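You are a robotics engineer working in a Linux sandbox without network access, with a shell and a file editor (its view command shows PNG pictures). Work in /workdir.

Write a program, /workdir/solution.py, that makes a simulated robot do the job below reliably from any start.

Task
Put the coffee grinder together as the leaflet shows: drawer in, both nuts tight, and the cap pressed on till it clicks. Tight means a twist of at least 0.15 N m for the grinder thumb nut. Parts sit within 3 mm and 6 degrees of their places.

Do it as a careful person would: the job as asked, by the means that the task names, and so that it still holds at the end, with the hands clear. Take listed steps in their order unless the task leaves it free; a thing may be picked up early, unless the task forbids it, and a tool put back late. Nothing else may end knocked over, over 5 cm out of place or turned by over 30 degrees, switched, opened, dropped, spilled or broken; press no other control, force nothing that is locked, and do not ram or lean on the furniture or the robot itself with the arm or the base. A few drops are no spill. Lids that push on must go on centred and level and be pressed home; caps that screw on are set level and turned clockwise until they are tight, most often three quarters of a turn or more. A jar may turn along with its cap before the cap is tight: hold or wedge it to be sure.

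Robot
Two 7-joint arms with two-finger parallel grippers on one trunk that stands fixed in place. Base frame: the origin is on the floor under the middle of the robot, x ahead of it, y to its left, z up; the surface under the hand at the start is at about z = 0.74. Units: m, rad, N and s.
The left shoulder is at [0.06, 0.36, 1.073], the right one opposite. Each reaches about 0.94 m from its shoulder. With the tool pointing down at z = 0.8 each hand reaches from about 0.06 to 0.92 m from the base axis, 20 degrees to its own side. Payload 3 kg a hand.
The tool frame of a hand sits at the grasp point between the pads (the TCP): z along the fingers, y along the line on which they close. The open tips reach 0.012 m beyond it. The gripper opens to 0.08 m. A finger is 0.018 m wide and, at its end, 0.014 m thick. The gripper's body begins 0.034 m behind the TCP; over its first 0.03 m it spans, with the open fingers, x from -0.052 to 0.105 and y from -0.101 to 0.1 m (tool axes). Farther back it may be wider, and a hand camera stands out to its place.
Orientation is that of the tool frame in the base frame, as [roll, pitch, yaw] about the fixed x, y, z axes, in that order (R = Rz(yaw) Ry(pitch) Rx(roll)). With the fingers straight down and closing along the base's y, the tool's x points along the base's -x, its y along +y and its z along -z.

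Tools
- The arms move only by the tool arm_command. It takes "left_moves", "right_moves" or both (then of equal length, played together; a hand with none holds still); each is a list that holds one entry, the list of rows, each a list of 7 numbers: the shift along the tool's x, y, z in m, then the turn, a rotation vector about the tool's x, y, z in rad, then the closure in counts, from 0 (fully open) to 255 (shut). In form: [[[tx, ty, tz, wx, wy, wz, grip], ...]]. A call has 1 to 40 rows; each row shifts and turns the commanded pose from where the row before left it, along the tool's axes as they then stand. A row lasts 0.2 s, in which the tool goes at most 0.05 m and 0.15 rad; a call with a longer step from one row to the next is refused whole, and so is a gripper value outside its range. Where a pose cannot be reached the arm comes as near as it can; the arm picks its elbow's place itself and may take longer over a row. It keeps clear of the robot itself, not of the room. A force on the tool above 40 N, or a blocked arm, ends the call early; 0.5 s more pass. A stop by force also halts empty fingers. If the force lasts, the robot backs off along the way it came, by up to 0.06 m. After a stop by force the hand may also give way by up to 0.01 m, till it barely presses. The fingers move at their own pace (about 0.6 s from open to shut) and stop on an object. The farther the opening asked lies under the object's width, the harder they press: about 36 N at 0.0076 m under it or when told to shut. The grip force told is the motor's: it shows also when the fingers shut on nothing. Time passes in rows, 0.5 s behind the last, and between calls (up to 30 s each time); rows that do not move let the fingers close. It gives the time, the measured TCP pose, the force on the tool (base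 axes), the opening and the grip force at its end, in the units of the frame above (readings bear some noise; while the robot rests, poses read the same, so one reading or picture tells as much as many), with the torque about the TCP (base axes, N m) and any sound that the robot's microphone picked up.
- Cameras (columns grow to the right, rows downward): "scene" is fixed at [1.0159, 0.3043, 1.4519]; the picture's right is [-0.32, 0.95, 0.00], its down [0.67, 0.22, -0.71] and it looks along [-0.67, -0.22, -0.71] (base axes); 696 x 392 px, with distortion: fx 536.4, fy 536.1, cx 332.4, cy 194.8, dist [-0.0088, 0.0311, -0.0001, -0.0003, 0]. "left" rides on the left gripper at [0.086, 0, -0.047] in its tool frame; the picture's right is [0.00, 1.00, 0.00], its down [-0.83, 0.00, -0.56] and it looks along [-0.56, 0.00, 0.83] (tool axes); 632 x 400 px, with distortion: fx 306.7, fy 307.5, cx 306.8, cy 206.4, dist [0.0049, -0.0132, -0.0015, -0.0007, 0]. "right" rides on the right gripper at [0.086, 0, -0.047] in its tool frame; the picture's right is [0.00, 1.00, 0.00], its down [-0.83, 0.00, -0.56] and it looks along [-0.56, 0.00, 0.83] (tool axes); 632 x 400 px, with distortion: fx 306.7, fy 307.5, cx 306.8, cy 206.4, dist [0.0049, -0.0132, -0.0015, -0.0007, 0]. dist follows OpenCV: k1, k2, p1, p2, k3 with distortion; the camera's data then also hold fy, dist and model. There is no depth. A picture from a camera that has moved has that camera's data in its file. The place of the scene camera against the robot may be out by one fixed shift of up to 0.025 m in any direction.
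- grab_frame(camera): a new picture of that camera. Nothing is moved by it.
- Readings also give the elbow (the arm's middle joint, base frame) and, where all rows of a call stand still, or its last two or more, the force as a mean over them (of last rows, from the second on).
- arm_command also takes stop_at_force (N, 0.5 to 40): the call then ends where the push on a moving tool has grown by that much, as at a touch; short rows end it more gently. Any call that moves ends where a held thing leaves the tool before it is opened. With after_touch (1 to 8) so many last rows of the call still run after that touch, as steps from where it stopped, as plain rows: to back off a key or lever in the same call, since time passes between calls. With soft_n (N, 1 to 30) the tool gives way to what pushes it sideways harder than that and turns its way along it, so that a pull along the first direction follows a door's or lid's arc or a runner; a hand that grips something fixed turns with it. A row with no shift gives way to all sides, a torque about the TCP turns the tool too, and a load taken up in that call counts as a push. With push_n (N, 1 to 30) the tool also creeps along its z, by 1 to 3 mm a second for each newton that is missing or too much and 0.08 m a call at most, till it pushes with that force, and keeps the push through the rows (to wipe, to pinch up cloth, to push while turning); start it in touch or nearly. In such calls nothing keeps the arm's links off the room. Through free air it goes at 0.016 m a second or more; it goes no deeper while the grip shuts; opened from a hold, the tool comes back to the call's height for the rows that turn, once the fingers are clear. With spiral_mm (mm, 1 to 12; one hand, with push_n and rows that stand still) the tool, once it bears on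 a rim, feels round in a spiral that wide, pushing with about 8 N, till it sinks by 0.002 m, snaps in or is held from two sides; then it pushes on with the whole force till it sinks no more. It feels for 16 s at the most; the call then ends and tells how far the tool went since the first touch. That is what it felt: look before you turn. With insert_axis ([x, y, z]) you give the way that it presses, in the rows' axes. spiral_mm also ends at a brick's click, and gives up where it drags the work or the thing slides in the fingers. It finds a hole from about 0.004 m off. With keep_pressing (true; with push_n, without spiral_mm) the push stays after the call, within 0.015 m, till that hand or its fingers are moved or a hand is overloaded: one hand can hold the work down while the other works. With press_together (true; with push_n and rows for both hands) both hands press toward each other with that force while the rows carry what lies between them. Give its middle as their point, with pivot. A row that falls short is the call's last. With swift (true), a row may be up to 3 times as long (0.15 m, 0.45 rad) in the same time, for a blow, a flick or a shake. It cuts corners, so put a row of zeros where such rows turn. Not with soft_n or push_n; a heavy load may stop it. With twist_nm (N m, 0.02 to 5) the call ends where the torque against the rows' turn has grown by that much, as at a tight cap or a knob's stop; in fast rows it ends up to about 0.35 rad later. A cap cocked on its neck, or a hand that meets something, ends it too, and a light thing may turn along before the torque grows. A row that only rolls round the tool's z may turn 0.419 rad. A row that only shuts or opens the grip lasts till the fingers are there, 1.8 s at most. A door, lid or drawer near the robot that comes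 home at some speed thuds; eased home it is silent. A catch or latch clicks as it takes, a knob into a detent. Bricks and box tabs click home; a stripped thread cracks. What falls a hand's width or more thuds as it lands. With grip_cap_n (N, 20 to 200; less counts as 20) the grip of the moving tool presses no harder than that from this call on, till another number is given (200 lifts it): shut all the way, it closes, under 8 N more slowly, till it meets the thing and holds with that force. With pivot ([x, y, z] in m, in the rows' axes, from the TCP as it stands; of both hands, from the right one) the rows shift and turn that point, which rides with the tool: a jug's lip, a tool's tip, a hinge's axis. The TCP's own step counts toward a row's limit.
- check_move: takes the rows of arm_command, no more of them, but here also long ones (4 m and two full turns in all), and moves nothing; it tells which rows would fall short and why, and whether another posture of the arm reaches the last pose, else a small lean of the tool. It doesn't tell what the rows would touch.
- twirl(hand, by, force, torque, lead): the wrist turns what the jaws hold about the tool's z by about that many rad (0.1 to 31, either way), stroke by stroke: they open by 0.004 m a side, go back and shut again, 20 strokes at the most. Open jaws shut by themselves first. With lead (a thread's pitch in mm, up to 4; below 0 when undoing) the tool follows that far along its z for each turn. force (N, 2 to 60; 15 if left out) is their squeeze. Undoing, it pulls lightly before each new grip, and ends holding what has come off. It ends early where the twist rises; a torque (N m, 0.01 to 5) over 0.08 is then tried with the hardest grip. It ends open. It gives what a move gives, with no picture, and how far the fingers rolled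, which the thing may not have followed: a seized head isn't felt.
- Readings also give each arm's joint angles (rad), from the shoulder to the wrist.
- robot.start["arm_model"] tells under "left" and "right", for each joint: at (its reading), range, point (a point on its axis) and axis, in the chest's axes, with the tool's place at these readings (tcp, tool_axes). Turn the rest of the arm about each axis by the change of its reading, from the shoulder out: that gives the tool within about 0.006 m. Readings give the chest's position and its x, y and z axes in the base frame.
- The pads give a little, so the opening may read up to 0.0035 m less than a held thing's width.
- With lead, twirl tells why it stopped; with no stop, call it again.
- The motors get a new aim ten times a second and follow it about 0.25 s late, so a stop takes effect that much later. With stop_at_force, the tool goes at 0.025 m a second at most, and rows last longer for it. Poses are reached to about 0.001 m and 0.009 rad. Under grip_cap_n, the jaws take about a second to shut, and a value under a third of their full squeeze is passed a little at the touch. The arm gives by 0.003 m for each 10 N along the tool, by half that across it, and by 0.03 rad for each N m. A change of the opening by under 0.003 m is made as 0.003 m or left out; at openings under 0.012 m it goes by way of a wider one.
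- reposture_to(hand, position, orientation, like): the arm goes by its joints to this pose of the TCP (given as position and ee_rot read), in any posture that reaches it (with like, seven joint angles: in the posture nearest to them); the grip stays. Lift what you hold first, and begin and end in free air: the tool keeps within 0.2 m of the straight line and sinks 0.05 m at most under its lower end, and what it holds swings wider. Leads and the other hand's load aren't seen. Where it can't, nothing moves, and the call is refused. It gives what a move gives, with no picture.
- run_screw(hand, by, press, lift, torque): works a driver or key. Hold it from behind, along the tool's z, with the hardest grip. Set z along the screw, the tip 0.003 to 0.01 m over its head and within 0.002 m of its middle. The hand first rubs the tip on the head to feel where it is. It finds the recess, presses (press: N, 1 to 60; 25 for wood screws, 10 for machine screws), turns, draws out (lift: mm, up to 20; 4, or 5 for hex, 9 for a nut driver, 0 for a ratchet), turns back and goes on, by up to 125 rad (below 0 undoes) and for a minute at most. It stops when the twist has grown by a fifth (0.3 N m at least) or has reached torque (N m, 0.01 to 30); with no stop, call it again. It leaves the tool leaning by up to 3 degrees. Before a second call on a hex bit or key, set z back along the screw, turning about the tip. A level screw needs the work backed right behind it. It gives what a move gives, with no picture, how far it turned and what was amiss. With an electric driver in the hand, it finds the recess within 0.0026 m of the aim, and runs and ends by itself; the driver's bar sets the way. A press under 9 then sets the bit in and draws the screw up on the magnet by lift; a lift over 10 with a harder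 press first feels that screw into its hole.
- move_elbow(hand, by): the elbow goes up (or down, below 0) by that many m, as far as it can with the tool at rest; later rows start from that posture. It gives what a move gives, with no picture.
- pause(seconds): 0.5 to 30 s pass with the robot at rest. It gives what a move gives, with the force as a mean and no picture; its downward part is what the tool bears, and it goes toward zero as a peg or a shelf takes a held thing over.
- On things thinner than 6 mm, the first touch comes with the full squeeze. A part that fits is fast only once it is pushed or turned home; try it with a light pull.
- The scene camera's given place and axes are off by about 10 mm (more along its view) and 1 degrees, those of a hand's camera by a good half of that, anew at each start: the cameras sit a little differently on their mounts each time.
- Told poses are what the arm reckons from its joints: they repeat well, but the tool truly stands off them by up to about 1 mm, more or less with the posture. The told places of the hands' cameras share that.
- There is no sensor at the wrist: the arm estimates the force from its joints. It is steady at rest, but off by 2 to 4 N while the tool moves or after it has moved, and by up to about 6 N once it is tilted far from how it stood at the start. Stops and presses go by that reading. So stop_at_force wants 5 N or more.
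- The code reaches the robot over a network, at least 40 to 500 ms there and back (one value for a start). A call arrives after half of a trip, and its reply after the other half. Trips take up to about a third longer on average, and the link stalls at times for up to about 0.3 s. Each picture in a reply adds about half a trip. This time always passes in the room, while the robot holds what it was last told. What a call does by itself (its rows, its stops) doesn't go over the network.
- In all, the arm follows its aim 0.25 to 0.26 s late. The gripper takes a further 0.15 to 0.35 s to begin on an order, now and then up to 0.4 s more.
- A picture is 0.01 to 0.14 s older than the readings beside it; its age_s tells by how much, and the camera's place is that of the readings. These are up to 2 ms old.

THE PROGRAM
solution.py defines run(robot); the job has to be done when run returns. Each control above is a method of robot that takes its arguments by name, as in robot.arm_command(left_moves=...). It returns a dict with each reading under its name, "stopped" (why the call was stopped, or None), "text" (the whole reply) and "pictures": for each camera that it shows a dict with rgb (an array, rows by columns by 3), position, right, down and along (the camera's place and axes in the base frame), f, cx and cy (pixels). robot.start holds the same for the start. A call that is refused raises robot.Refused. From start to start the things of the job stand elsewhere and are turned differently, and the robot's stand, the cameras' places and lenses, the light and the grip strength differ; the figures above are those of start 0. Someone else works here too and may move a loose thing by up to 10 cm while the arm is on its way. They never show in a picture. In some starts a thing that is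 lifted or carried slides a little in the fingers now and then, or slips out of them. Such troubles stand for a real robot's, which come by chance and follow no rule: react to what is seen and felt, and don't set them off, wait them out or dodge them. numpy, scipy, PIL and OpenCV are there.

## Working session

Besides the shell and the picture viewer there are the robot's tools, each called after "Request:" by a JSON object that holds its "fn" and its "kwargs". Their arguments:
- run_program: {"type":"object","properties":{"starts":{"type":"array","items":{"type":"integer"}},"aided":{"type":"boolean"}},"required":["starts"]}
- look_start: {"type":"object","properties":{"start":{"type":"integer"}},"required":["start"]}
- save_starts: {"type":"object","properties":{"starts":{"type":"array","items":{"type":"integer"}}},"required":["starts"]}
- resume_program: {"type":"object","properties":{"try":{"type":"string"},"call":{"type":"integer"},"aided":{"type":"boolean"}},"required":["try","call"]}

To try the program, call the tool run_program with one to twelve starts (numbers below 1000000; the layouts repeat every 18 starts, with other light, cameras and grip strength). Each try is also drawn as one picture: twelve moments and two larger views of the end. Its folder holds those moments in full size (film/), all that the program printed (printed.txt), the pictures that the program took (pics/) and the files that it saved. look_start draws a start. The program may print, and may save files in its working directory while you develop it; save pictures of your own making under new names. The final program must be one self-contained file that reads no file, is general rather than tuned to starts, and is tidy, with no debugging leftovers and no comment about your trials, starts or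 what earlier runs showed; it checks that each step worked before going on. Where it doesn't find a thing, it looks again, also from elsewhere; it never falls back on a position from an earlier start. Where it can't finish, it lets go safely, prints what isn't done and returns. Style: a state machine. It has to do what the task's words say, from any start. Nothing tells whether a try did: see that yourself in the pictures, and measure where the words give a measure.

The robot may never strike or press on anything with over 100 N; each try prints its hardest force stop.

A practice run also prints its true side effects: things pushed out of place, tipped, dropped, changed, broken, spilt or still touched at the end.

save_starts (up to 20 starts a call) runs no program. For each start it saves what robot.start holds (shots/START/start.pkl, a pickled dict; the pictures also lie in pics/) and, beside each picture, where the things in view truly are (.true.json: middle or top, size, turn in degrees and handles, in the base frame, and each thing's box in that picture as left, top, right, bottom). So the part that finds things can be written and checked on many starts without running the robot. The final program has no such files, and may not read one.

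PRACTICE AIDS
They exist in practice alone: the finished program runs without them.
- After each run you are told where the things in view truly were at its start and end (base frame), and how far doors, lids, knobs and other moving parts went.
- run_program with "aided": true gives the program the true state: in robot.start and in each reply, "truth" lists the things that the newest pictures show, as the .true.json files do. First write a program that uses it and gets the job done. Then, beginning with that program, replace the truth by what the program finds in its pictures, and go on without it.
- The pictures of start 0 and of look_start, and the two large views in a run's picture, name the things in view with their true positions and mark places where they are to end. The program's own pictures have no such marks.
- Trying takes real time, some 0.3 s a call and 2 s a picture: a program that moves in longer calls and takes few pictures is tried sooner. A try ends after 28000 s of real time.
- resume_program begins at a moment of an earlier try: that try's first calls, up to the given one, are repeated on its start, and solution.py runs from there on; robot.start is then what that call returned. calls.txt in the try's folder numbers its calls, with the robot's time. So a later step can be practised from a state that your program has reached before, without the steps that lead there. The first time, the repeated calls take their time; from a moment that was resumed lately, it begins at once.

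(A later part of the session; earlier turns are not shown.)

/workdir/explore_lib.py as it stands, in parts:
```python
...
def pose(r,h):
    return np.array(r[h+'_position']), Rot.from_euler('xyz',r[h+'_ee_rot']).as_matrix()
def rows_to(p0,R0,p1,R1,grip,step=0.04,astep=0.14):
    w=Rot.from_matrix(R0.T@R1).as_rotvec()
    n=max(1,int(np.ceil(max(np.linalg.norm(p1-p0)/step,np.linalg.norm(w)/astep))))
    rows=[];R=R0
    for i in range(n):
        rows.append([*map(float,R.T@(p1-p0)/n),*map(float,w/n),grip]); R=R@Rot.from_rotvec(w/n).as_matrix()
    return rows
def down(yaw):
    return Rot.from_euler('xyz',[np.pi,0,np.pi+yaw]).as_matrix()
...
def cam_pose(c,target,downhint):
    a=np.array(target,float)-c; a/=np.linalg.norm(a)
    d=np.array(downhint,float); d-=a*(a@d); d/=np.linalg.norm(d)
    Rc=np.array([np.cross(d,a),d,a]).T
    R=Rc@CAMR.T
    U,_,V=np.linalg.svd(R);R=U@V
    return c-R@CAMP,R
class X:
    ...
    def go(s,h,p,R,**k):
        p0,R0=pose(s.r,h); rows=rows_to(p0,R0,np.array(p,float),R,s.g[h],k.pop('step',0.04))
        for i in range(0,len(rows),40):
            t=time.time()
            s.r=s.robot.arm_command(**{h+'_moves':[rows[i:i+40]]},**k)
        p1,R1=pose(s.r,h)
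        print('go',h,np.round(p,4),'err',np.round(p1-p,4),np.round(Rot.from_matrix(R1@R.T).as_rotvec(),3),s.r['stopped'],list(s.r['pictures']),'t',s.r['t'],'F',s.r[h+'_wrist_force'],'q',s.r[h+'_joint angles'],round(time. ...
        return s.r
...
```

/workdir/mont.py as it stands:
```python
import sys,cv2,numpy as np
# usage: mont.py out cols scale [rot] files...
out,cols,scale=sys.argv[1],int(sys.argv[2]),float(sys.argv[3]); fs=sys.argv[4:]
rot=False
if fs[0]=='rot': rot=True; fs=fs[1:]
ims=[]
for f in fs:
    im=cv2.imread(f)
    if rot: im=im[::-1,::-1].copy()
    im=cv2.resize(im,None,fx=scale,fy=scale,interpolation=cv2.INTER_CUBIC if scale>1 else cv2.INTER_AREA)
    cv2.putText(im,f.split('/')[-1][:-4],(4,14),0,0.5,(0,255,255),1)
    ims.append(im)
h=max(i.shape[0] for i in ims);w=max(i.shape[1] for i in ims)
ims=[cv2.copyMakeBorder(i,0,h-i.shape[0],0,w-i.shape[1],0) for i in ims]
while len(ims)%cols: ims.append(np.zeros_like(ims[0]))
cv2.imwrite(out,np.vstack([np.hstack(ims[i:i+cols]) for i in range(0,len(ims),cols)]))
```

Request:
{"fn": "run_program", "kwargs": {"starts": [0], "aided": true}}

```text
start 0: the program ran to its end; ended at 62 s after 46 calls; force stops 0; side effects: none; picture: runs/004_start0/film.png
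truly, at the start (base frame, m): grinder case middle [0.513, -0.052, 0.805], turned -90.0 degrees; grounds drawer middle [0.476, 0.104, 0.758], turned -127.0 degrees; grinding ring middle [0.33, -0.009, 0.752], turned -113.0 degrees; grinder spindle middle [0.632, -0.095, 0.798], turned 180.0 degrees; brass hopper middle [0.654, 0.035, 0.758], turned -9.0 degrees; green bridge middle [0.32, -0.092, 0.756], turned -161.0 degrees; black spacer middle [0.4, 0.01, 0.75], turned 27.0 degrees; grinder crank middle [0.643, 0.161, 0.759], turned 29.0 degrees; grinder thumb nut middle [0.439, 0.199, 0.747], turned 69.0 degrees; grinder thumb nut middle [0.38, 0.111, 0.747], turned -43.0 degrees; red dome cap middle [0.349, 0.049, 0.748], turned 176.0 degrees; grinder leaflet middle [0.533, -0.242, 0.873], turned -179.0 degrees; box leaflet middle [0.58, -0.456, 0.873], turned 0.0 degrees; spindle block middle [0.632, -0.095, 0.75], turned 180.0 degrees; bridge rest middle [0.32, -0.092, 0.746], turned -161.0 degrees; enamel clock face middle [0.845, -0.275, 0.754], turned 180.0 degrees
truly, at the end (base frame, m): grinder case middle [0.513, -0.052, 0.805], turned -90.0 degrees; grounds drawer middle [0.476, 0.104, 0.758], turned -127.0 degrees; grinding ring middle [0.33, -0.009, 0.752], turned -113.0 degrees; grinder spindle middle [0.632, -0.095, 0.798], turned 180.0 degrees; brass hopper middle [0.654, 0.035, 0.758], turned -9.0 degrees; green bridge middle [0.32, -0.092, 0.756], turned -161.0 degrees; black spacer middle [0.4, 0.01, 0.75], turned 27.0 degrees; grinder crank middle [0.643, 0.161, 0.759], turned 29.0 degrees; grinder thumb nut middle [0.439, 0.199, 0.747], turned 69.0 degrees; grinder thumb nut middle [0.38, 0.111, 0.747], turned -43.0 degrees; red dome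 cap middle [0.349, 0.049, 0.748], turned 176.0 degrees; bridge rest middle [0.32, -0.092, 0.746], turned -161.0 degrees; spindle block middle [0.632, -0.095, 0.75], turned 180.0 degrees; grinder leaflet middle [0.533, -0.242, 0.873], turned -179.0 degrees; box leaflet middle [0.58, -0.456, 0.873], turned 0.0 degrees; centre cap middle [0.82, -0.075, 0.748], turned 180.0 degrees
 1.3, -2.6] q [0.269, 0.569, 0.269, 1.681, -0.18, 0.916, -0.401] 3.9
go left [0.643 0.161 0.92 ] err [-0.0003 -0.0012  0.0007] [-0.003  0.    -0.004] None [] t 40.3 F [-0.7, 2.0, -1.6] q [0.094, 0.394, 0.25, 1.955, -0.129, 0.806, -0.59] 3.8
go left [0.643 0.161 0.8  ] err [ 0.0001  0.0004 -0.001 ] [ 0.005 -0.004  0.005] None [] t 41.9 F [-1.2, 1.1, -1.1] q [0.14, 0.627, 0.188, 1.948, -0.211, 0.585, -0.525] 3.6
go left [0.6431 0.1614 0.92  ] err [-0.0001  0.0006  0.    ] [-0.    -0.     0.002] None [] t 43.7 F [-1.0, 2.0, -1.0] q [0.098, 0.393, 0.244, 1.958, -0.136, 0.803, -0.576] 4.0
go left [ 0.33  -0.009  0.92 ] err [-0.0002  0.0018  0.0014] [ 0.002 -0.003  0.   ] None [] t 46.2 F [0.5, 1.8, -1.5] q [0.405, -0.026, 0.534, 2.536, 0.017, 0.628, -0.075] 6.9
go left [ 0.33  -0.009  0.8  ] err [-0.0009 -0.0009  0.    ] [-0.007  0.006 -0.004] None [] t 47.7 F [-1.8, 3.1, -0.5] q [0.501, 0.342, 0.374, 2.515, -0.363, 0.325, 0.197] 3.3
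go left [ 0.3291 -0.0099  0.92  ] err [ 0.001   0.0002 -0.0001] [-0.003 -0.002 -0.   ] None [] t 49.2 F [-0.8, 1.8, -0.7] q [0.367, -0.019, 0.574, 2.534, 0.033, 0.618, -0.091] 3.1
go left [0.349 0.049 0.92 ] err [-0.0002  0.      0.0004] [0.005 0.001 0.001] None [] t 50.4 F [-1.0, 1.2, -1.4] q [0.326, -0.115, 0.508, 2.634, 0.093, 0.614, -0.243] 3.1
go left [0.349 0.049 0.79 ] err [ 0.     -0.0004 -0.0006] [ 0.004  0.001 -0.006] None [] t 51.8 F [-1.8, 1.7, -1.6] q [0.408, 0.318, 0.33, 2.606, -0.415, 0.26, 0.122] 2.8
go left [0.349  0.0486 0.92  ] err [-0.0002  0.0013  0.0006] [-0.004 -0.     0.   ] None [] t 53.6 F [-2.3, 1.8, -2.4] q [0.274, -0.124, 0.562, 2.639, 0.113, 0.611, -0.265] 4.7
go left [0.38  0.111 0.92 ] err [ 0.0005  0.     -0.0002] [ 0.    -0.     0.003] None [] t 54.7 F [0.7, 1.6, -0.5] q [0.222, -0.169, 0.459, 2.697, 0.133, 0.6, -0.431] 2.9
go left [0.38  0.111 0.78 ] err [-0.0011 -0.0002  0.0002] [ 0.005 -0.001  0.001] None [] t 56.2 F [-0.8, 2.1, -1.4] q [0.304, 0.312, 0.265, 2.658, -0.44, 0.201, -0.009] 4.9
go left [0.3789 0.1108 0.92  ] err [0.0007 0.0007 0.0001] [-0.01   0.004  0.002] None [] t 58.2 F [-1.3, 3.7, -1.5] q [0.159, -0.178, 0.525, 2.697, 0.166, 0.607, -0.457] 4.4
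go left [0.4  0.01 0.92] err [-0.0007  0.     -0.0005] [ 0.003 -0.007 -0.002] None [] t 60.3 F [-0.6, 2.6, -1.6] q [0.154, 0.079, 0.644, 2.433, -0.091, 0.644, 0.768] 4.3
go left [0.4  0.01 0.81] err [-0.0009 -0.0002  0.0003] [ 0.002  0.003 -0.003] None [] t 61.6 F [-0.7, 0.9, -0.9] q [0.244, 0.393, 0.494, 2.409, -0.454, 0.426, 1.021] 4.1
```

Request:
{"fn": "save_starts", "kwargs": {"starts": [18,19,20,21,22,23,24,25,26,27,28,29,30,31,32,33,34,35]}}

```text
shots/18: start.pkl, pics/000_scene.true.json, pics/000_right.true.json, pics/000_left.true.json
shots/19: start.pkl, pics/000_scene.true.json, pics/000_right.true.json, pics/000_left.true.json
shots/20: start.pkl, pics/000_scene.true.json, pics/000_right.true.json, pics/000_left.true.json
shots/21: start.pkl, pics/000_scene.true.json, pics/000_right.true.json, pics/000_left.true.json
shots/22: start.pkl, pics/000_scene.true.json, pics/000_right.true.json, pics/000_left.true.json
shots/23: start.pkl, pics/000_scene.true.json, pics/000_right.true.json, pics/000_left.true.json
shots/24: start.pkl, pics/000_scene.true.json, pics/000_right.true.json, pics/000_left.true.json
shots/25: start.pkl, pics/000_scene.true.json, pics/000_right.true.json, pics/000_left.true.json
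shots/26: start.pkl, pics/000_scene.true.json, pics/000_right.true.json, pics/000_left.true.json
shots/27: start.pkl, pics/000_scene.true.json, pics/000_right.true.json, pics/000_left.true.json
shots/28: start.pkl, pics/000_scene.true.json, pics/000_right.true.json, pics/000_left.true.json
shots/29: start.pkl, pics/000_scene.true.json, pics/000_right.true.json, pics/000_left.true.json
shots/30: start.pkl, pics/000_scene.true.json, pics/000_right.true.json, pics/000_left.true.json
shots/31: start.pkl, pics/000_scene.true.json, pics/000_right.true.json, pics/000_left.true.json
shots/32: start.pkl, pics/000_scene.true.json, pics/000_right.true.json, pics/000_left.true.json
shots/33: start.pkl, pics/000_scene.true.json, pics/000_right.true.json, pics/000_left.true.json
shots/34: start.pkl, pics/000_scene.true.json, pics/000_right.true.json, pics/000_left.true.json
shots/35: start.pkl, pics/000_scene.true.json, pics/000_right.true.json, pics/000_left.true.json
```

```bash
cd /workdir; ls runs/004_start0 runs/004_start0/pics | grep -v json; python3 - <<'E'
import json,pickle,numpy as np
for s in range(18):
    o=[]
    for q in (s,s+18):
        d=pickle.load(open(f'shots/{q}/start.pkl','rb'))
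        seen={}
        for c in ['scene','left','right']:
            for t in json.load(open(f'shots/{q}/pics/000_{c}.true.json'))['things']: seen[t['name']]=t
        o.append((seen['grinder case']['centre'],seen['grinder case']['yaw'],seen['red dome cap']['centre'] if 'red dome cap' in seen else None,d['left_position'],np.round(d['pictures']['scene']['position'],2).tolist()))
    print(s,o[0],'\n  ',o[1])
E
```

```text
runs/004_start0:
calls.txt
film
film.png
log.pkl
pics
printed.txt
solution.py

runs/004_start0/pics:
000_left.png
000_right.png
000_scene.png
004_left.png
006_left.png
008_left.png
011_left.png
014_left.png
016_left.png
019_left.png
023_left.png
027_left.png
032_left.png
036_left.png
041_left.png
046_left.png
051_left.png
056_left.png
0 ([0.513, -0.052, 0.805], -90.0, [0.349, 0.049, 0.748], [0.6469, 0.2592, 1.0877], [1.02, 0.3, 1.45]) 
   ([0.513, -0.052, 0.805], -90.0, [0.349, 0.049, 0.748], [0.6062, 0.3072, 1.0298], [0.14, 0.43, 2.02])
1 ([0.559, -0.068, 0.805], 178.0, [0.448, 0.016, 0.748], [0.622, 0.3002, 1.0842], [-0.02, 0.29, 1.41]) 
   ([0.559, -0.068, 0.805], 178.0, [0.448, 0.016, 0.748], [0.5224, 0.2816, 1.0195], [1.06, 0.25, 1.5])
2 ([0.515, -0.011, 0.805], 176.0, [0.411, 0.166, 0.748], [0.4085, 0.353, 1.0357], [0.7, 0.38, 1.67]) 
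   ([0.515, -0.011, 0.805], 176.0, [0.411, 0.166, 0.748], [0.5812, 0.3693, 1.0586], [0.63, 0.29, 1.7])
3 ([0.599, -0.109, 0.805], -7.0, [0.698, -0.03, 0.748], [0.5672, 0.1542, 1.0953], [0.8, 0.17, 1.68]) 
   ([0.599, -0.109, 0.805], -7.0, [0.698, -0.03, 0.748], [0.6403, 0.171, 1.0252], [0.77, 0.21, 1.67])
4 ([0.614, -0.002, 0.805], 178.0, [0.418, 0.177, 0.748], [0.4797, 0.2948, 1.0702], [0.8, 0.28, 1.65]) 
   ([0.614, -0.002, 0.805], 178.0, [0.418, 0.178, 0.748], [0.5869, 0.3784, 1.0879], [0.69, 0.31, 1.66])
5 ([0.506, -0.089, 0.805], 177.0, [0.502, 0.087, 0.748], [0.5024, 0.231, 1.0392], [0.65, 0.24, 1.73]) 
   ([0.506, -0.089, 0.805], 177.0, [0.502, 0.087, 0.748], [0.5379, 0.2162, 1.1152], [0.95, 0.39, 1.56])
6 ([0.361, -0.126, 0.805], -98.0, [0.574, -0.058, 0.748], [0.5554, 0.1267, 1.0334], [0.99, 0.24, 1.59]) 
   ([0.361, -0.126, 0.805], -98.0, [0.574, -0.058, 0.748], [0.6584, 0.1555, 1.0436], [0.36, 0.15, 1.74])
7 ([0.515, -0.103, 0.805], -7.0, [0.352, 0.031, 0.748], [0.5979, 0.2379, 1.0287], [0.75, 0.19, 1.63]) 
   ([0.515, -0.103, 0.805], -7.0, [0.352, 0.031, 0.748], [0.6016, 0.2478, 1.0433], [0.66, 0.2, 1.68])
8 ([0.5, 0.017, 0.805], -173.0, [0.511, 0.15, 0.748], [0.4743, 0.3369, 1.0582], [0.67, 0.31, 1.74]) 
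   ([0.5, 0.017, 0.805], -173.0, [0.511, 0.15, 0.748], [0.5356, 0.3156, 1.0473], [1.11, 0.47, 1.39])
9 ([0.613, 0.029, 0.805], -94.0, [0.706, 0.125, 0.748], [0.5875, 0.2739, 1.0294], [0.81, 0.24, 1.69]) 
   ([0.613, 0.029, 0.805], -94.0, [0.706, 0.125, 0.748], [0.555, 0.2915, 1.0125], [0.72, 0.34, 1.7])
10 ([0.765, -0.032, 0.805], 108.0, [0.407, -0.169, 0.748], [0.6145, 0.1895, 1.0266], [0.7, 0.12, 1.69]) 
   ([0.765, -0.032, 0.805], 108.0, [0.407, -0.169, 0.748], [0.6247, 0.1926, 1.0488], [0.52, 0.11, 1.7])
11 ([0.552, -0.024, 0.805], 100.0, [0.298, -0.186, 0.748], [0.5468, 0.3241, 1.0753], [0.8, 0.37, 1.74]) 
   ([0.552, -0.024, 0.805], 100.0, [0.298, -0.186, 0.748], [0.4881, 0.2471, 1.0814], [0.76, 0.28, 1.78])
12 ([0.565, -0.062, 0.805], -9.0, [0.377, 0.123, 0.748], [0.4963, 0.2551, 1.0626], [0.78, 0.18, 1.68]) 
   ([0.565, -0.061, 0.805], -9.0, [0.377, 0.124, 0.748], [0.5681, 0.3319, 1.1089], [0.25, 0.24, 1.66])
13 ([0.556, -0.099, 0.805], 173.0, [0.489, 0.075, 0.748], [0.5607, 0.25, 1.0445], [0.53, 0.19, 1.68]) 
   ([0.556, -0.099, 0.805], 173.0, [0.489, 0.075, 0.748], [0.5358, 0.1628, 1.1047], [1.06, 0.4, 1.38])
14 ([0.499, -0.061, 0.805], -178.0, [0.595, 0.051, 0.748], [0.5271, 0.1599, 1.0661], [1.29, 0.55, 1.53]) 
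   ([0.499, -0.061, 0.805], -178.0, [0.595, 0.051, 0.748], [0.6286, 0.2039, 1.0185], [1.03, 0.29, 1.4])
15 ([0.562, -0.02, 0.805], -177.0, [0.707, -0.002, 0.748], [0.4778, 0.2773, 1.0889], [0.84, 0.26, 1.67]) 
   ([0.562, -0.02, 0.805], -177.0, [0.707, -0.001, 0.748], [0.5924, 0.3276, 1.0202], [0.32, 0.26, 1.69])
16 ([0.514, -0.064, 0.805], -174.0, [0.616, 0.024, 0.748], [0.4816, 0.2042, 1.0244], [0.66, 0.2, 1.71]) 
   ([0.514, -0.064, 0.805], -174.0, [0.616, 0.024, 0.748], [0.4762, 0.1929, 1.0203], [0.8, 0.22, 1.66])
17 ([0.736, -0.054, 0.805], -57.0, [0.326, -0.17, 0.748], [0.5118, 0.1145, 1.0429], [0.71, 0.18, 1.65]) 
   ([0.736, -0.054, 0.805], -57.0, [0.326, -0.17, 0.748], [0.6194, 0.1175, 1.0631], [1.23, 0.13, 1.31])
```

```bash
cd /workdir; P=runs/004_start0/pics; python3 mont.py v/a.png 2 1.4 $P/004_left.png $P/006_left.png $P/008_left.png $P/011_left.png $P/014_left.png $P/016_left.png;  python3 mont.py v/b.png 2 1.4 $P/019_left.png $P/023_left.png $P/027_left.png $P/032_left.png ; python3 mont.py v/c.png 2 1.4 $P/036_left.png $P/041_left.png $P/046_left.png $P/051_left.png $P/056_left.png
```

```text
(no output)
```

View /workdir/v/a.png

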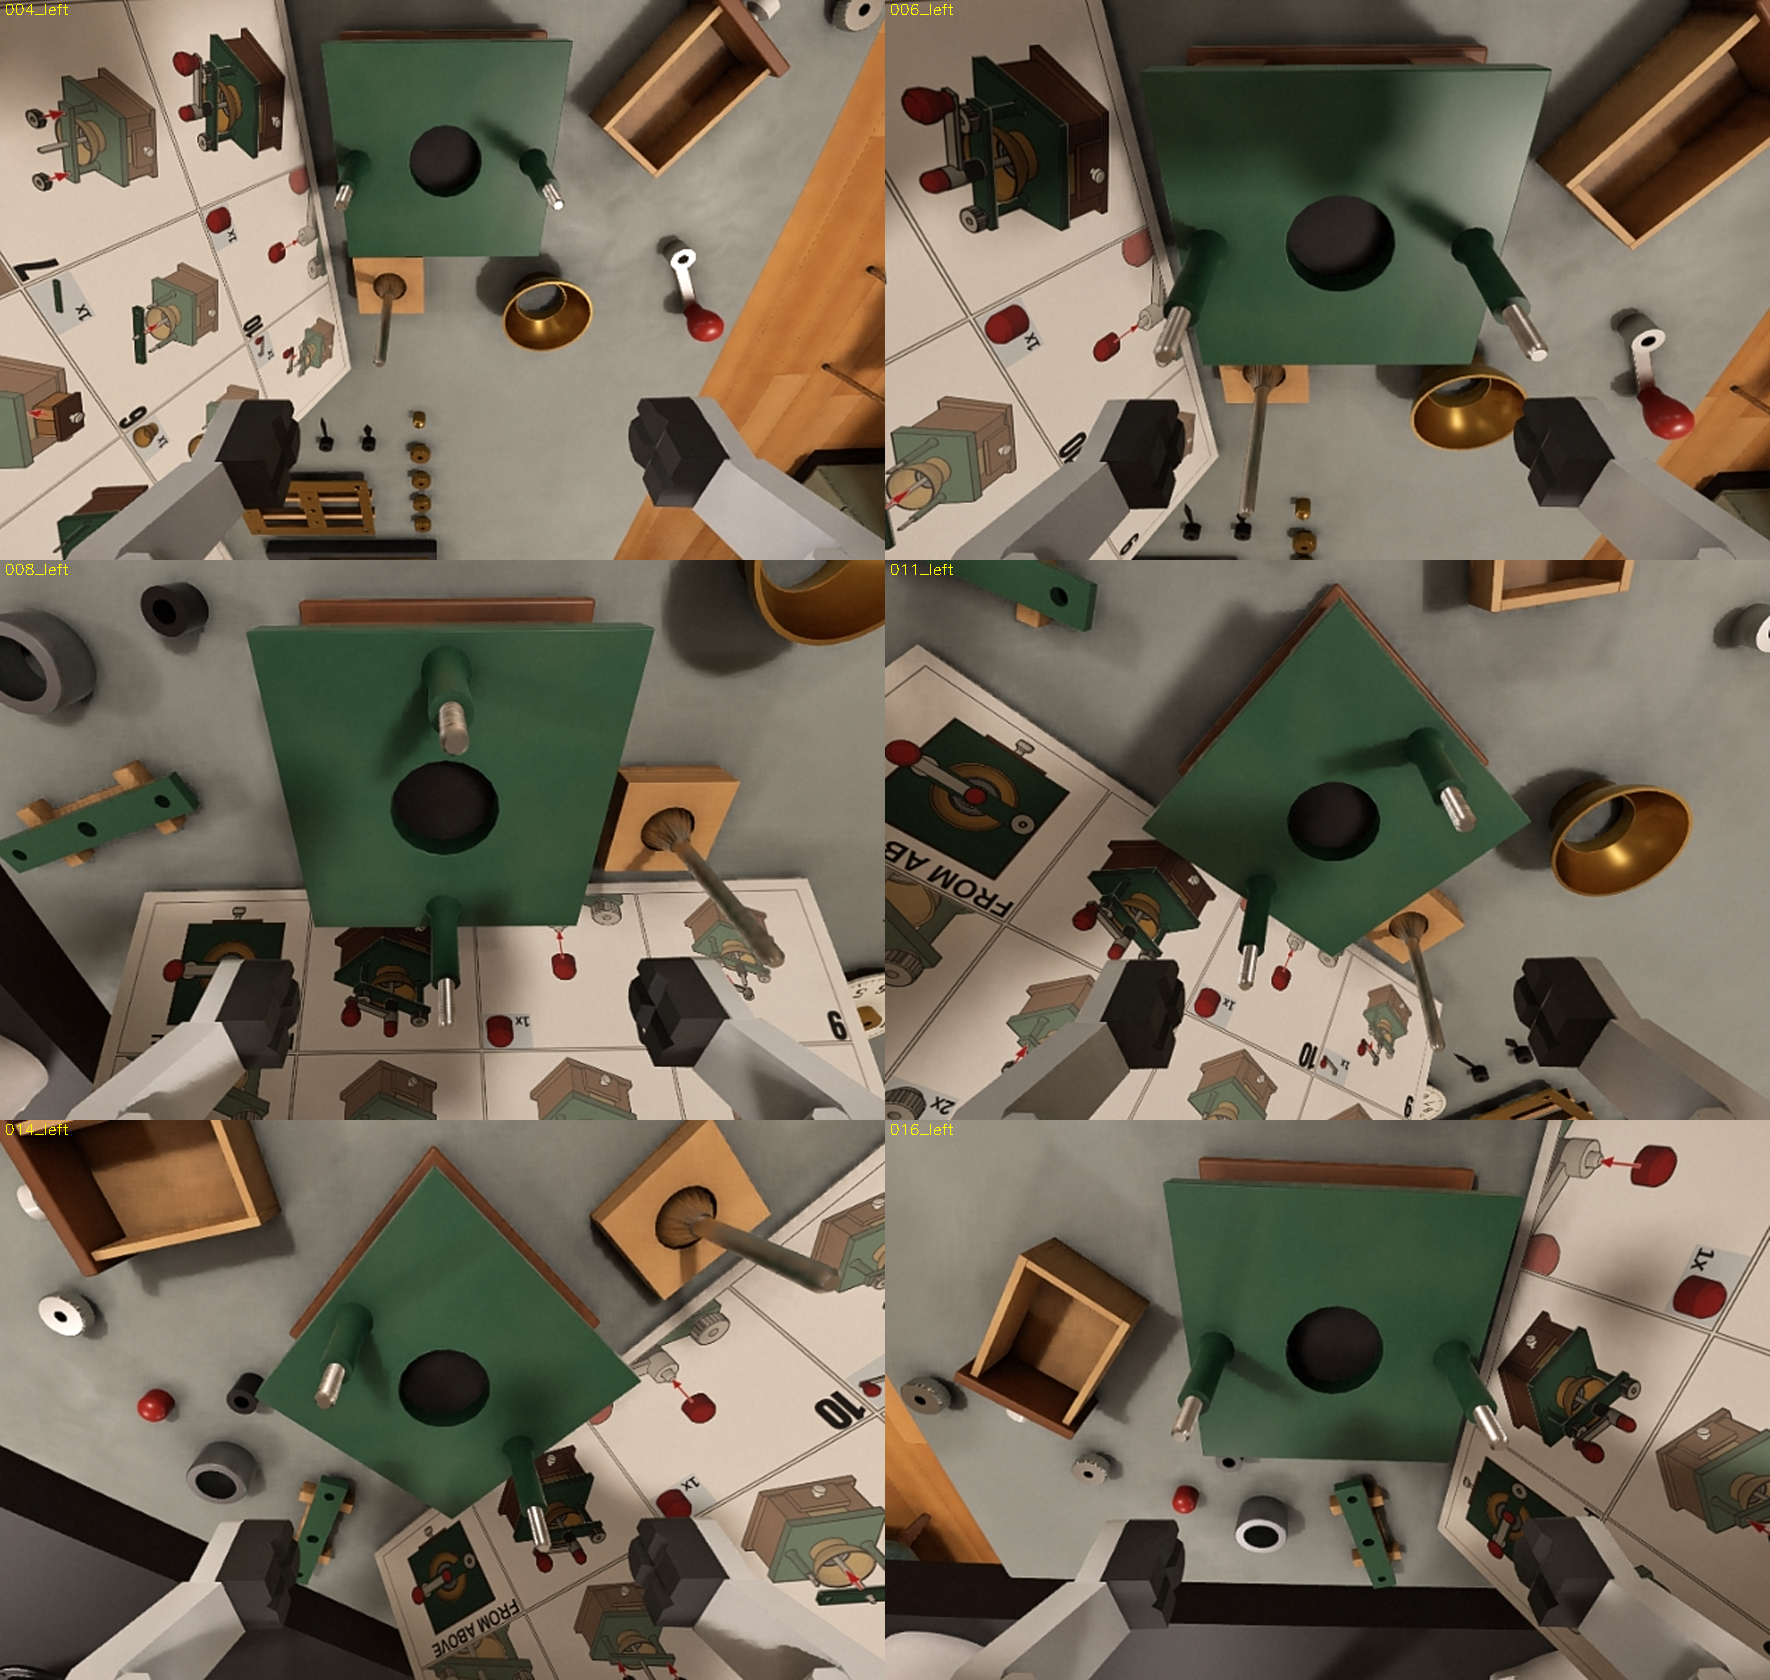

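View /workdir/v/b.png

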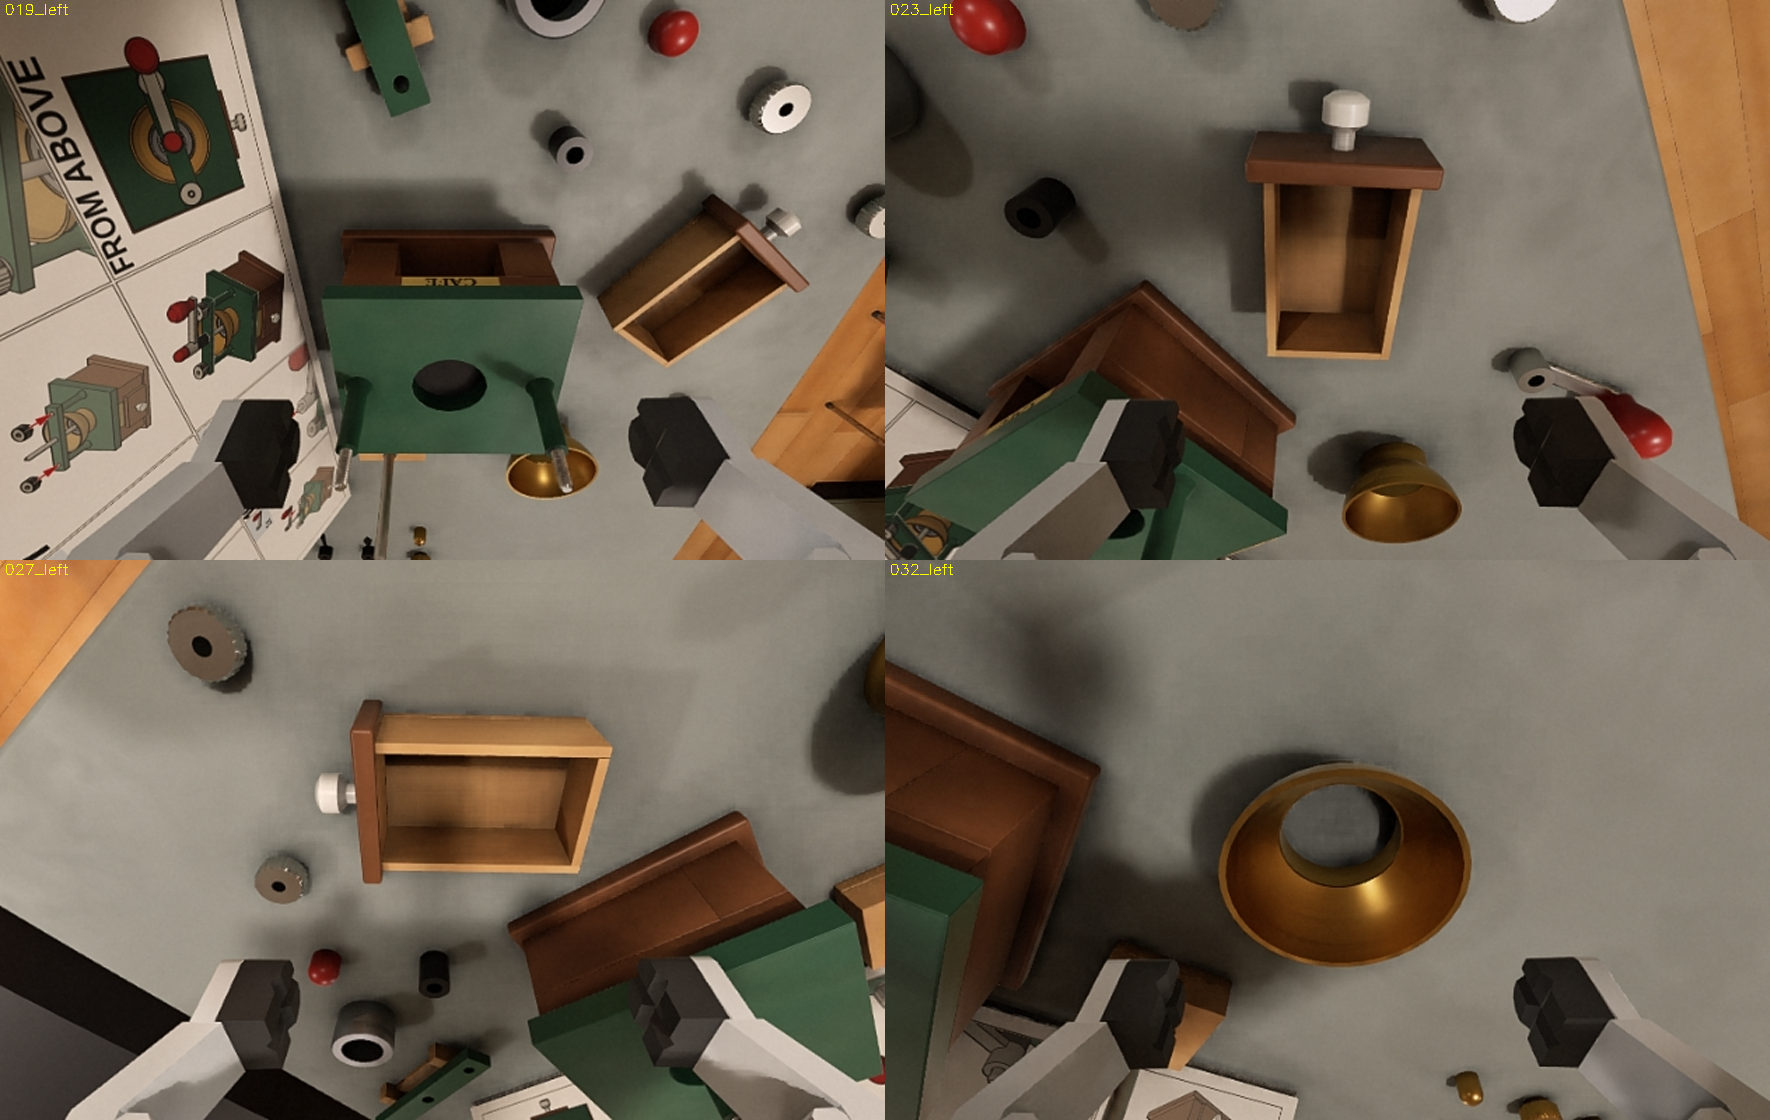

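View /workdir/v/c.png

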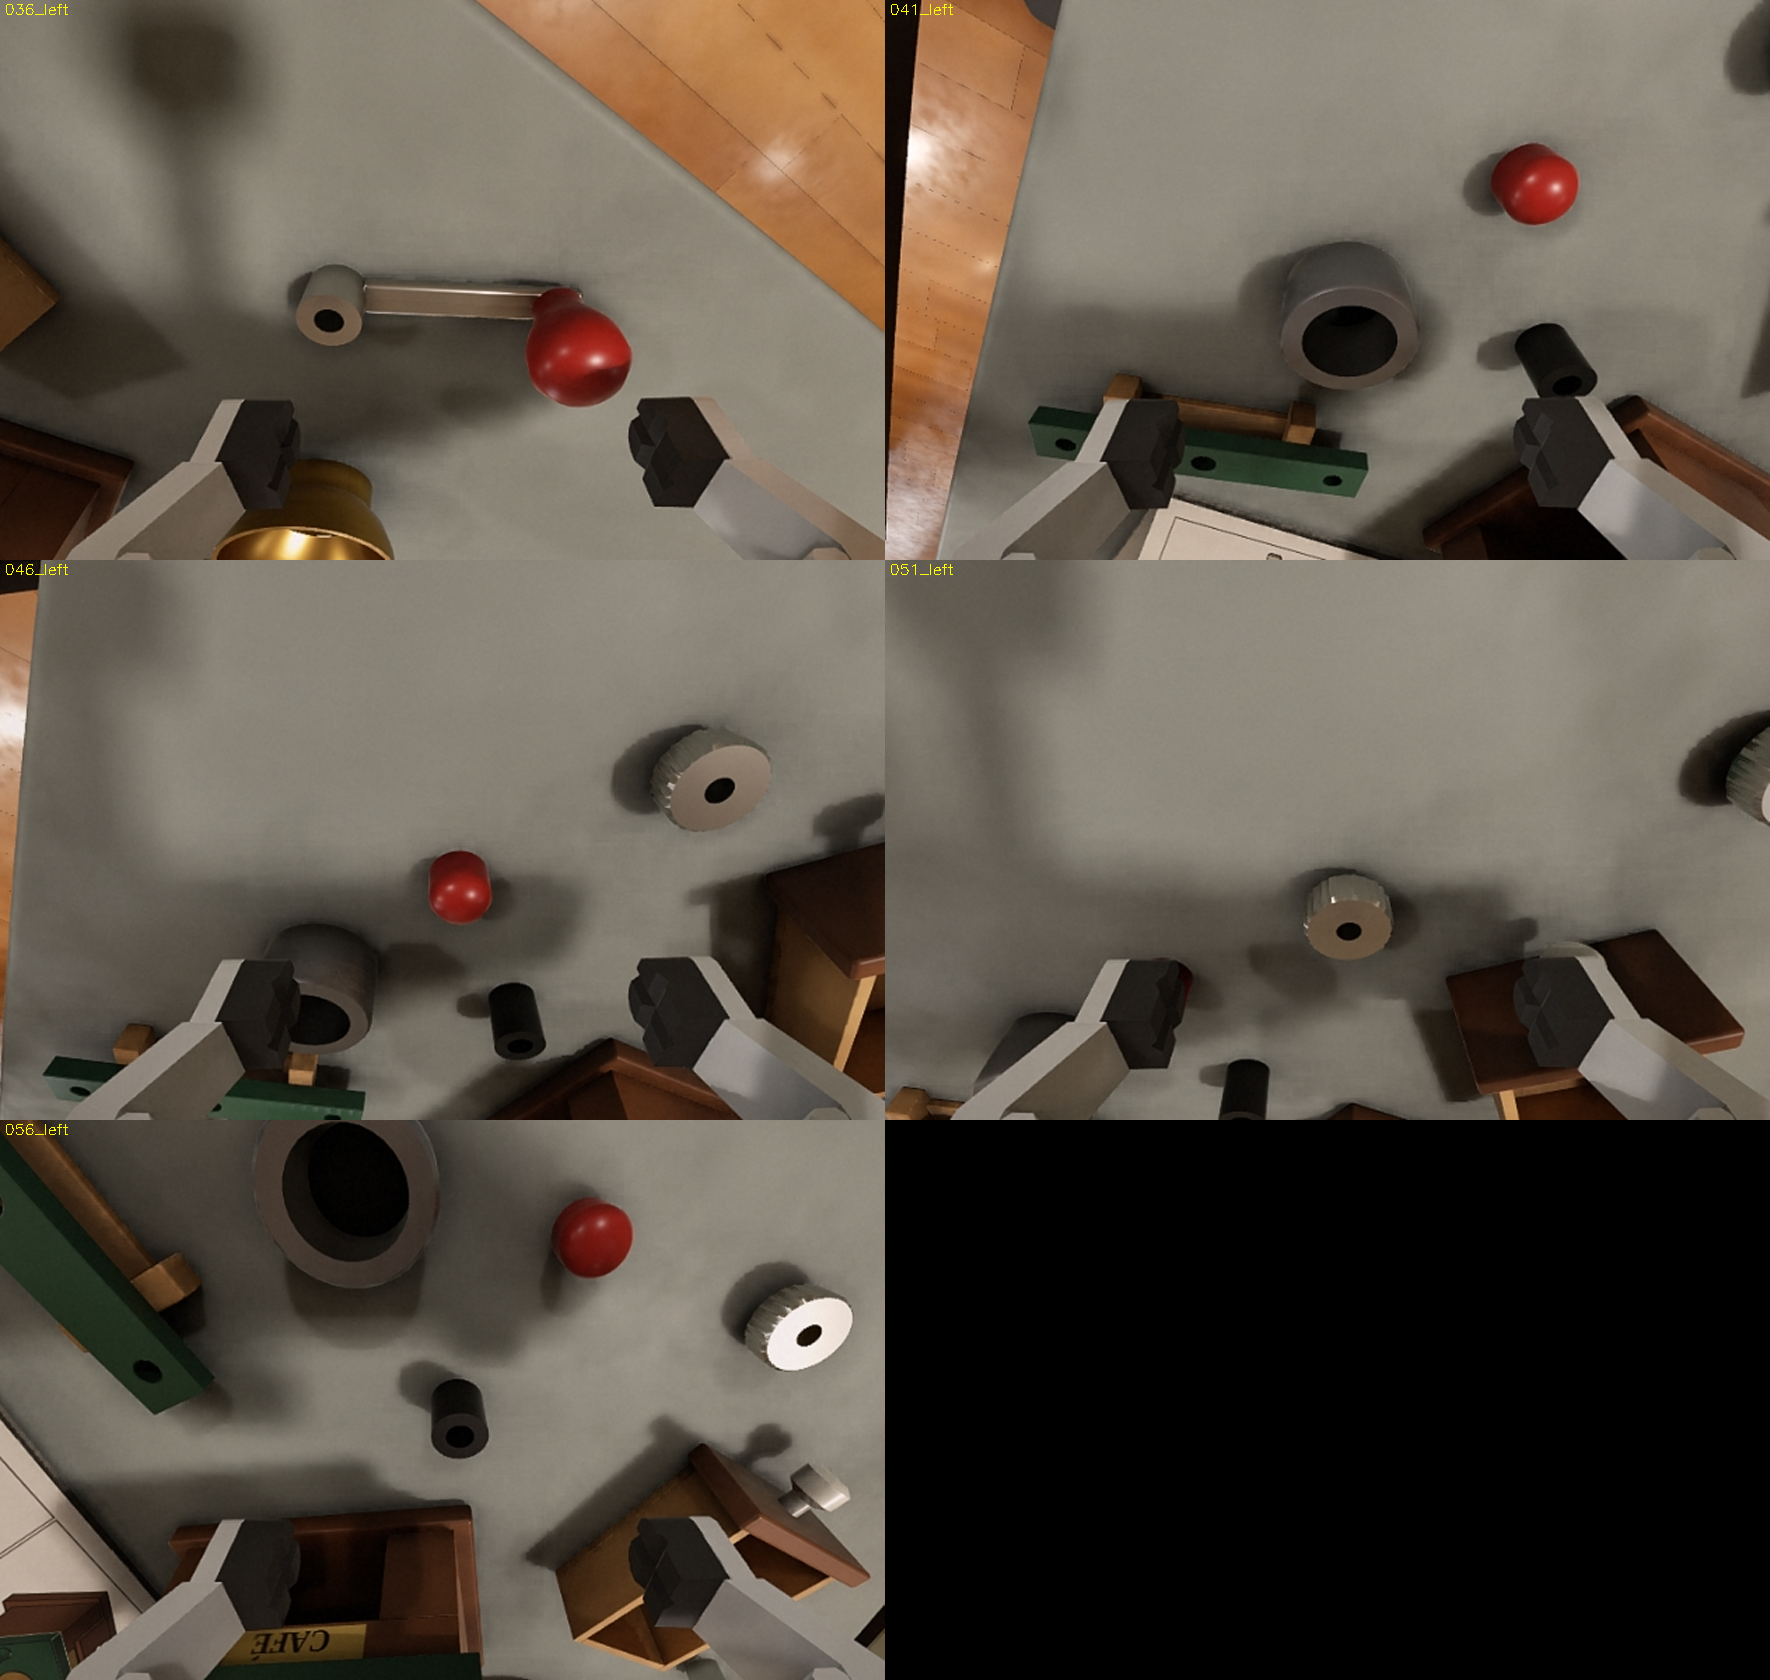

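```bash
cd /workdir; cat > dv.py <<'E'
import numpy as np, cv2, json, glob, pickle
from scipy.spatial.transform import Rotation as Rot
from scipy.optimize import least_squares
def loadpic(f):
    d=json.load(open(f[:-4]+'.json')); d['rgb']=cv2.imread(f)[:,:,::-1].copy(); d['name']=f
    for k in ('position','right','down','along','dist'): d[k]=np.array(d[k],float)
    return d
class Cam:
    def __init__(s,pic,delta=np.zeros(6)):
        R=np.array([pic['right'],pic['down'],pic['along']]).T; U,_,V=np.linalg.svd(R); R=U@V
        s.R0,s.p0=R,np.array(pic['position']); s.pic=pic
        s.K=np.array([[pic['f'],0,pic['cx']],[0,pic['fy'],pic['cy']],[0,0,1]]); s.d=np.array(pic['dist'],float); s.set(delta)
    def set(s,delta):
        s.p=s.p0+s.R0@delta[:3]; s.R=s.R0@Rot.from_rotvec(delta[3:6]).as_matrix(); return s
    def proj(s,P):
        c=(np.asarray(P,float)-s.p)@s.R; x,y=c[...,0]/c[...,2],c[...,1]/c[...,2]; r=x*x+y*y
        k1,k2,p1,p2,k3=s.d; g=1+r*(k1+r*(k2+r*k3))
        return np.stack([s.K[0,0]*(x*g+2*p1*x*y+p2*(r+2*x*x))+s.K[0,2],s.K[1,1]*(y*g+p1*(r+2*y*y)+2*p2*x*y)+s.K[1,2]],-1)
    def ray(s,uv):
        n=cv2.undistortPoints(np.asarray(uv,float).reshape(-1,1,2),s.K,s.d).reshape(-1,2)
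        d=np.c_[n,np.ones(len(n))]@s.R.T; return d/np.linalg.norm(d,axis=1)[:,None]
    def onz(s,uv,z):
        d=s.ray(uv); return s.p+d*((z-s.p[2])/d[:,2])[:,None]
E
cat > ba.py <<'E'
from dv import *
import sys
fs=sorted(glob.glob('runs/003_start0/pics/0*_left.png'))[1:]+sorted(glob.glob('runs/004_start0/pics/0*_left.png'))
cams=[Cam(loadpic(f)) for f in fs]
sift=cv2.SIFT_create(3000,contrastThreshold=0.02,enable_precise_upscale=True)
mask=np.full((400,632),255,np.uint8); mask[280:,:225]=0; mask[280:,440:]=0
F=[sift.detectAndCompute(cv2.cvtColor(c.pic['rgb'],cv2.COLOR_RGB2GRAY),mask) for c in cams]
bf=cv2.BFMatcher(); M=[]
for i in range(len(cams)):
  for j in range(i):
    m=[a for a,b in bf.knnMatch(F[i][1],F[j][1],k=2) if a.distance<0.7*b.distance]
    if len(m)<8 or np.linalg.norm(cams[i].p-cams[j].p)<0.03: continue
    a=np.array([F[i][0][x.queryIdx].pt for x in m]); b=np.array([F[j][0][x.trainIdx].pt for x in m])
    M.append((i,j,a,b))
def res(x,M,per=False):
    for k,c in enumerate(cams):
        c.set(x[:6]+(x[10+6*k:16+6*k] if len(x)>10 else 0)); p=c.pic
        c.K=np.array([[p['f']+x[6],0,p['cx']+x[8]],[0,p['fy']+x[7],p['cy']+x[9]],[0,0,1]]) if len(x)>6 else c.K
    o=[]
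    for i,j,a,b in M:
        ra,rb=cams[i].ray(a),cams[j].ray(b); t=cams[j].p-cams[i].p; t/=np.linalg.norm(t)
        na,nb=np.cross(t,ra),np.cross(t,rb)
        o.append(307*(na*rb).sum(1)/np.sqrt((na**2).sum(1)+(nb**2).sum(1)))
    return o if per else np.concatenate(o)
x=np.zeros(6)
for sc in (5,2,0.5):
    x=least_squares(res,x,args=(M,),loss='cauchy',f_scale=sc,x_scale=0.001).x; r=res(x,M); print(np.round(x*1000,2),len(r),np.median(abs(r)))
R=res(x,M,True); M2=[(i,j,a[abs(r)<2],b[abs(r)<2]) for (i,j,a,b),r in zip(M,R) if (abs(r)<2).sum()>8]
x2=least_squares(res,np.r_[x,0,0,0,0],args=(M2,),loss='cauchy',f_scale=0.5,x_scale=[.001]*6+[1]*4).x; print(np.round(x2[:6]*1000,2),x2[6:],np.median(abs(res(x2,M2))))
np.save('delta0.npy',x)
E
time python3 ba.py
```

```text
[ -6.63   6.47  -3.21 -10.28  -9.13   4.61] 9496 0.6940115786361127
[ -7.     6.21  -3.27 -11.28  -7.53   4.81] 9496 0.6619727047718554
[ -7.19   6.14  -3.28 -11.44  -6.76   4.95] 9496 0.6646646369440283
[-7.22  5.78 -3.06 -9.66 -6.62  4.96] [ 0.19324705 -0.07765017  0.03034997 -0.72974446] 0.23521415018952918
real	0m7.482s
user	0m10.009s
sys	0m0.475s
```

```bash
cd /workdir; cat explore_lib.py > solution.py; cat >> solution.py <<'E'
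def run(robot):
    x=X(robot)
    log=[]
    def look(h,p,R,tag):
        x.go(h,p,R)
        r=x.grab(h)
        log.append(dict(tag=tag,pic=r['pictures'][h],r={k:v for k,v in x.r.items() if k!='pictures'}))
    def grab(h,tag):
        r=x.grab(h)
        log.append(dict(tag=tag,pic=r['pictures'][h],r={k:v for k,v in x.r.items() if k!='pictures'}))
    G=np.array([0.5,-0.15,1.12])
    x.go('right',G,down(0))
    p,R=cam_pose(G+[0,0.33,0.03],G+[0,0,0.05],[0,0,1])
    look('left',p,R,'g')
    for yaw in (0.785,1.57):
        x.go('right',G,down(yaw)); grab('left','g')
    for yaw in (-0.785,-1.57):
        x.go('right',G,down(yaw)); grab('left','g')
    x.g['right']=255
    x.go('right',G,down(-1.57)@Rot.from_rotvec([0.6,0,0]).as_matrix()@np.eye(3)); grab('left','g')
    x.go('right',G,Rot.from_rotvec([1.2,0,0]).as_matrix()@down(-1.57)); grab('left','g')
    x.g['right']=0
    x.go('right',[0.4,-0.5,1.2],down(0))
    for g in (100,180,230,255):
        x.r=robot.arm_command(left_moves=[[[0,0,0,0,0,0,g]]]); print(g,x.r['left_finger_gap'],x.r['left_grip_force'],x.r['t']); grab('left','f')
    x.g['left']=0
    for c,t in [([0.66,0.16,0.93],[0.6,-0.06,0.80]),([0.5,0.2,0.92],[0.52,-0.05,0.81]),([0.32,0.08,0.92],[0.5,-0.05,0.8]),([0.28,-0.03,0.90],[0.48,-0.05,0.78])]:
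        p,R=cam_pose(np.array(c),t,[0,0,1])
        print(robot.check_move(left_moves=[rows_to(*pose(x.r,'left'),p,R,0,4,7)])['text'])
        look('left',p,R,'side')
    pickle.dump(log,open('log.pkl','wb'))
E
```

```text
(no output)
```

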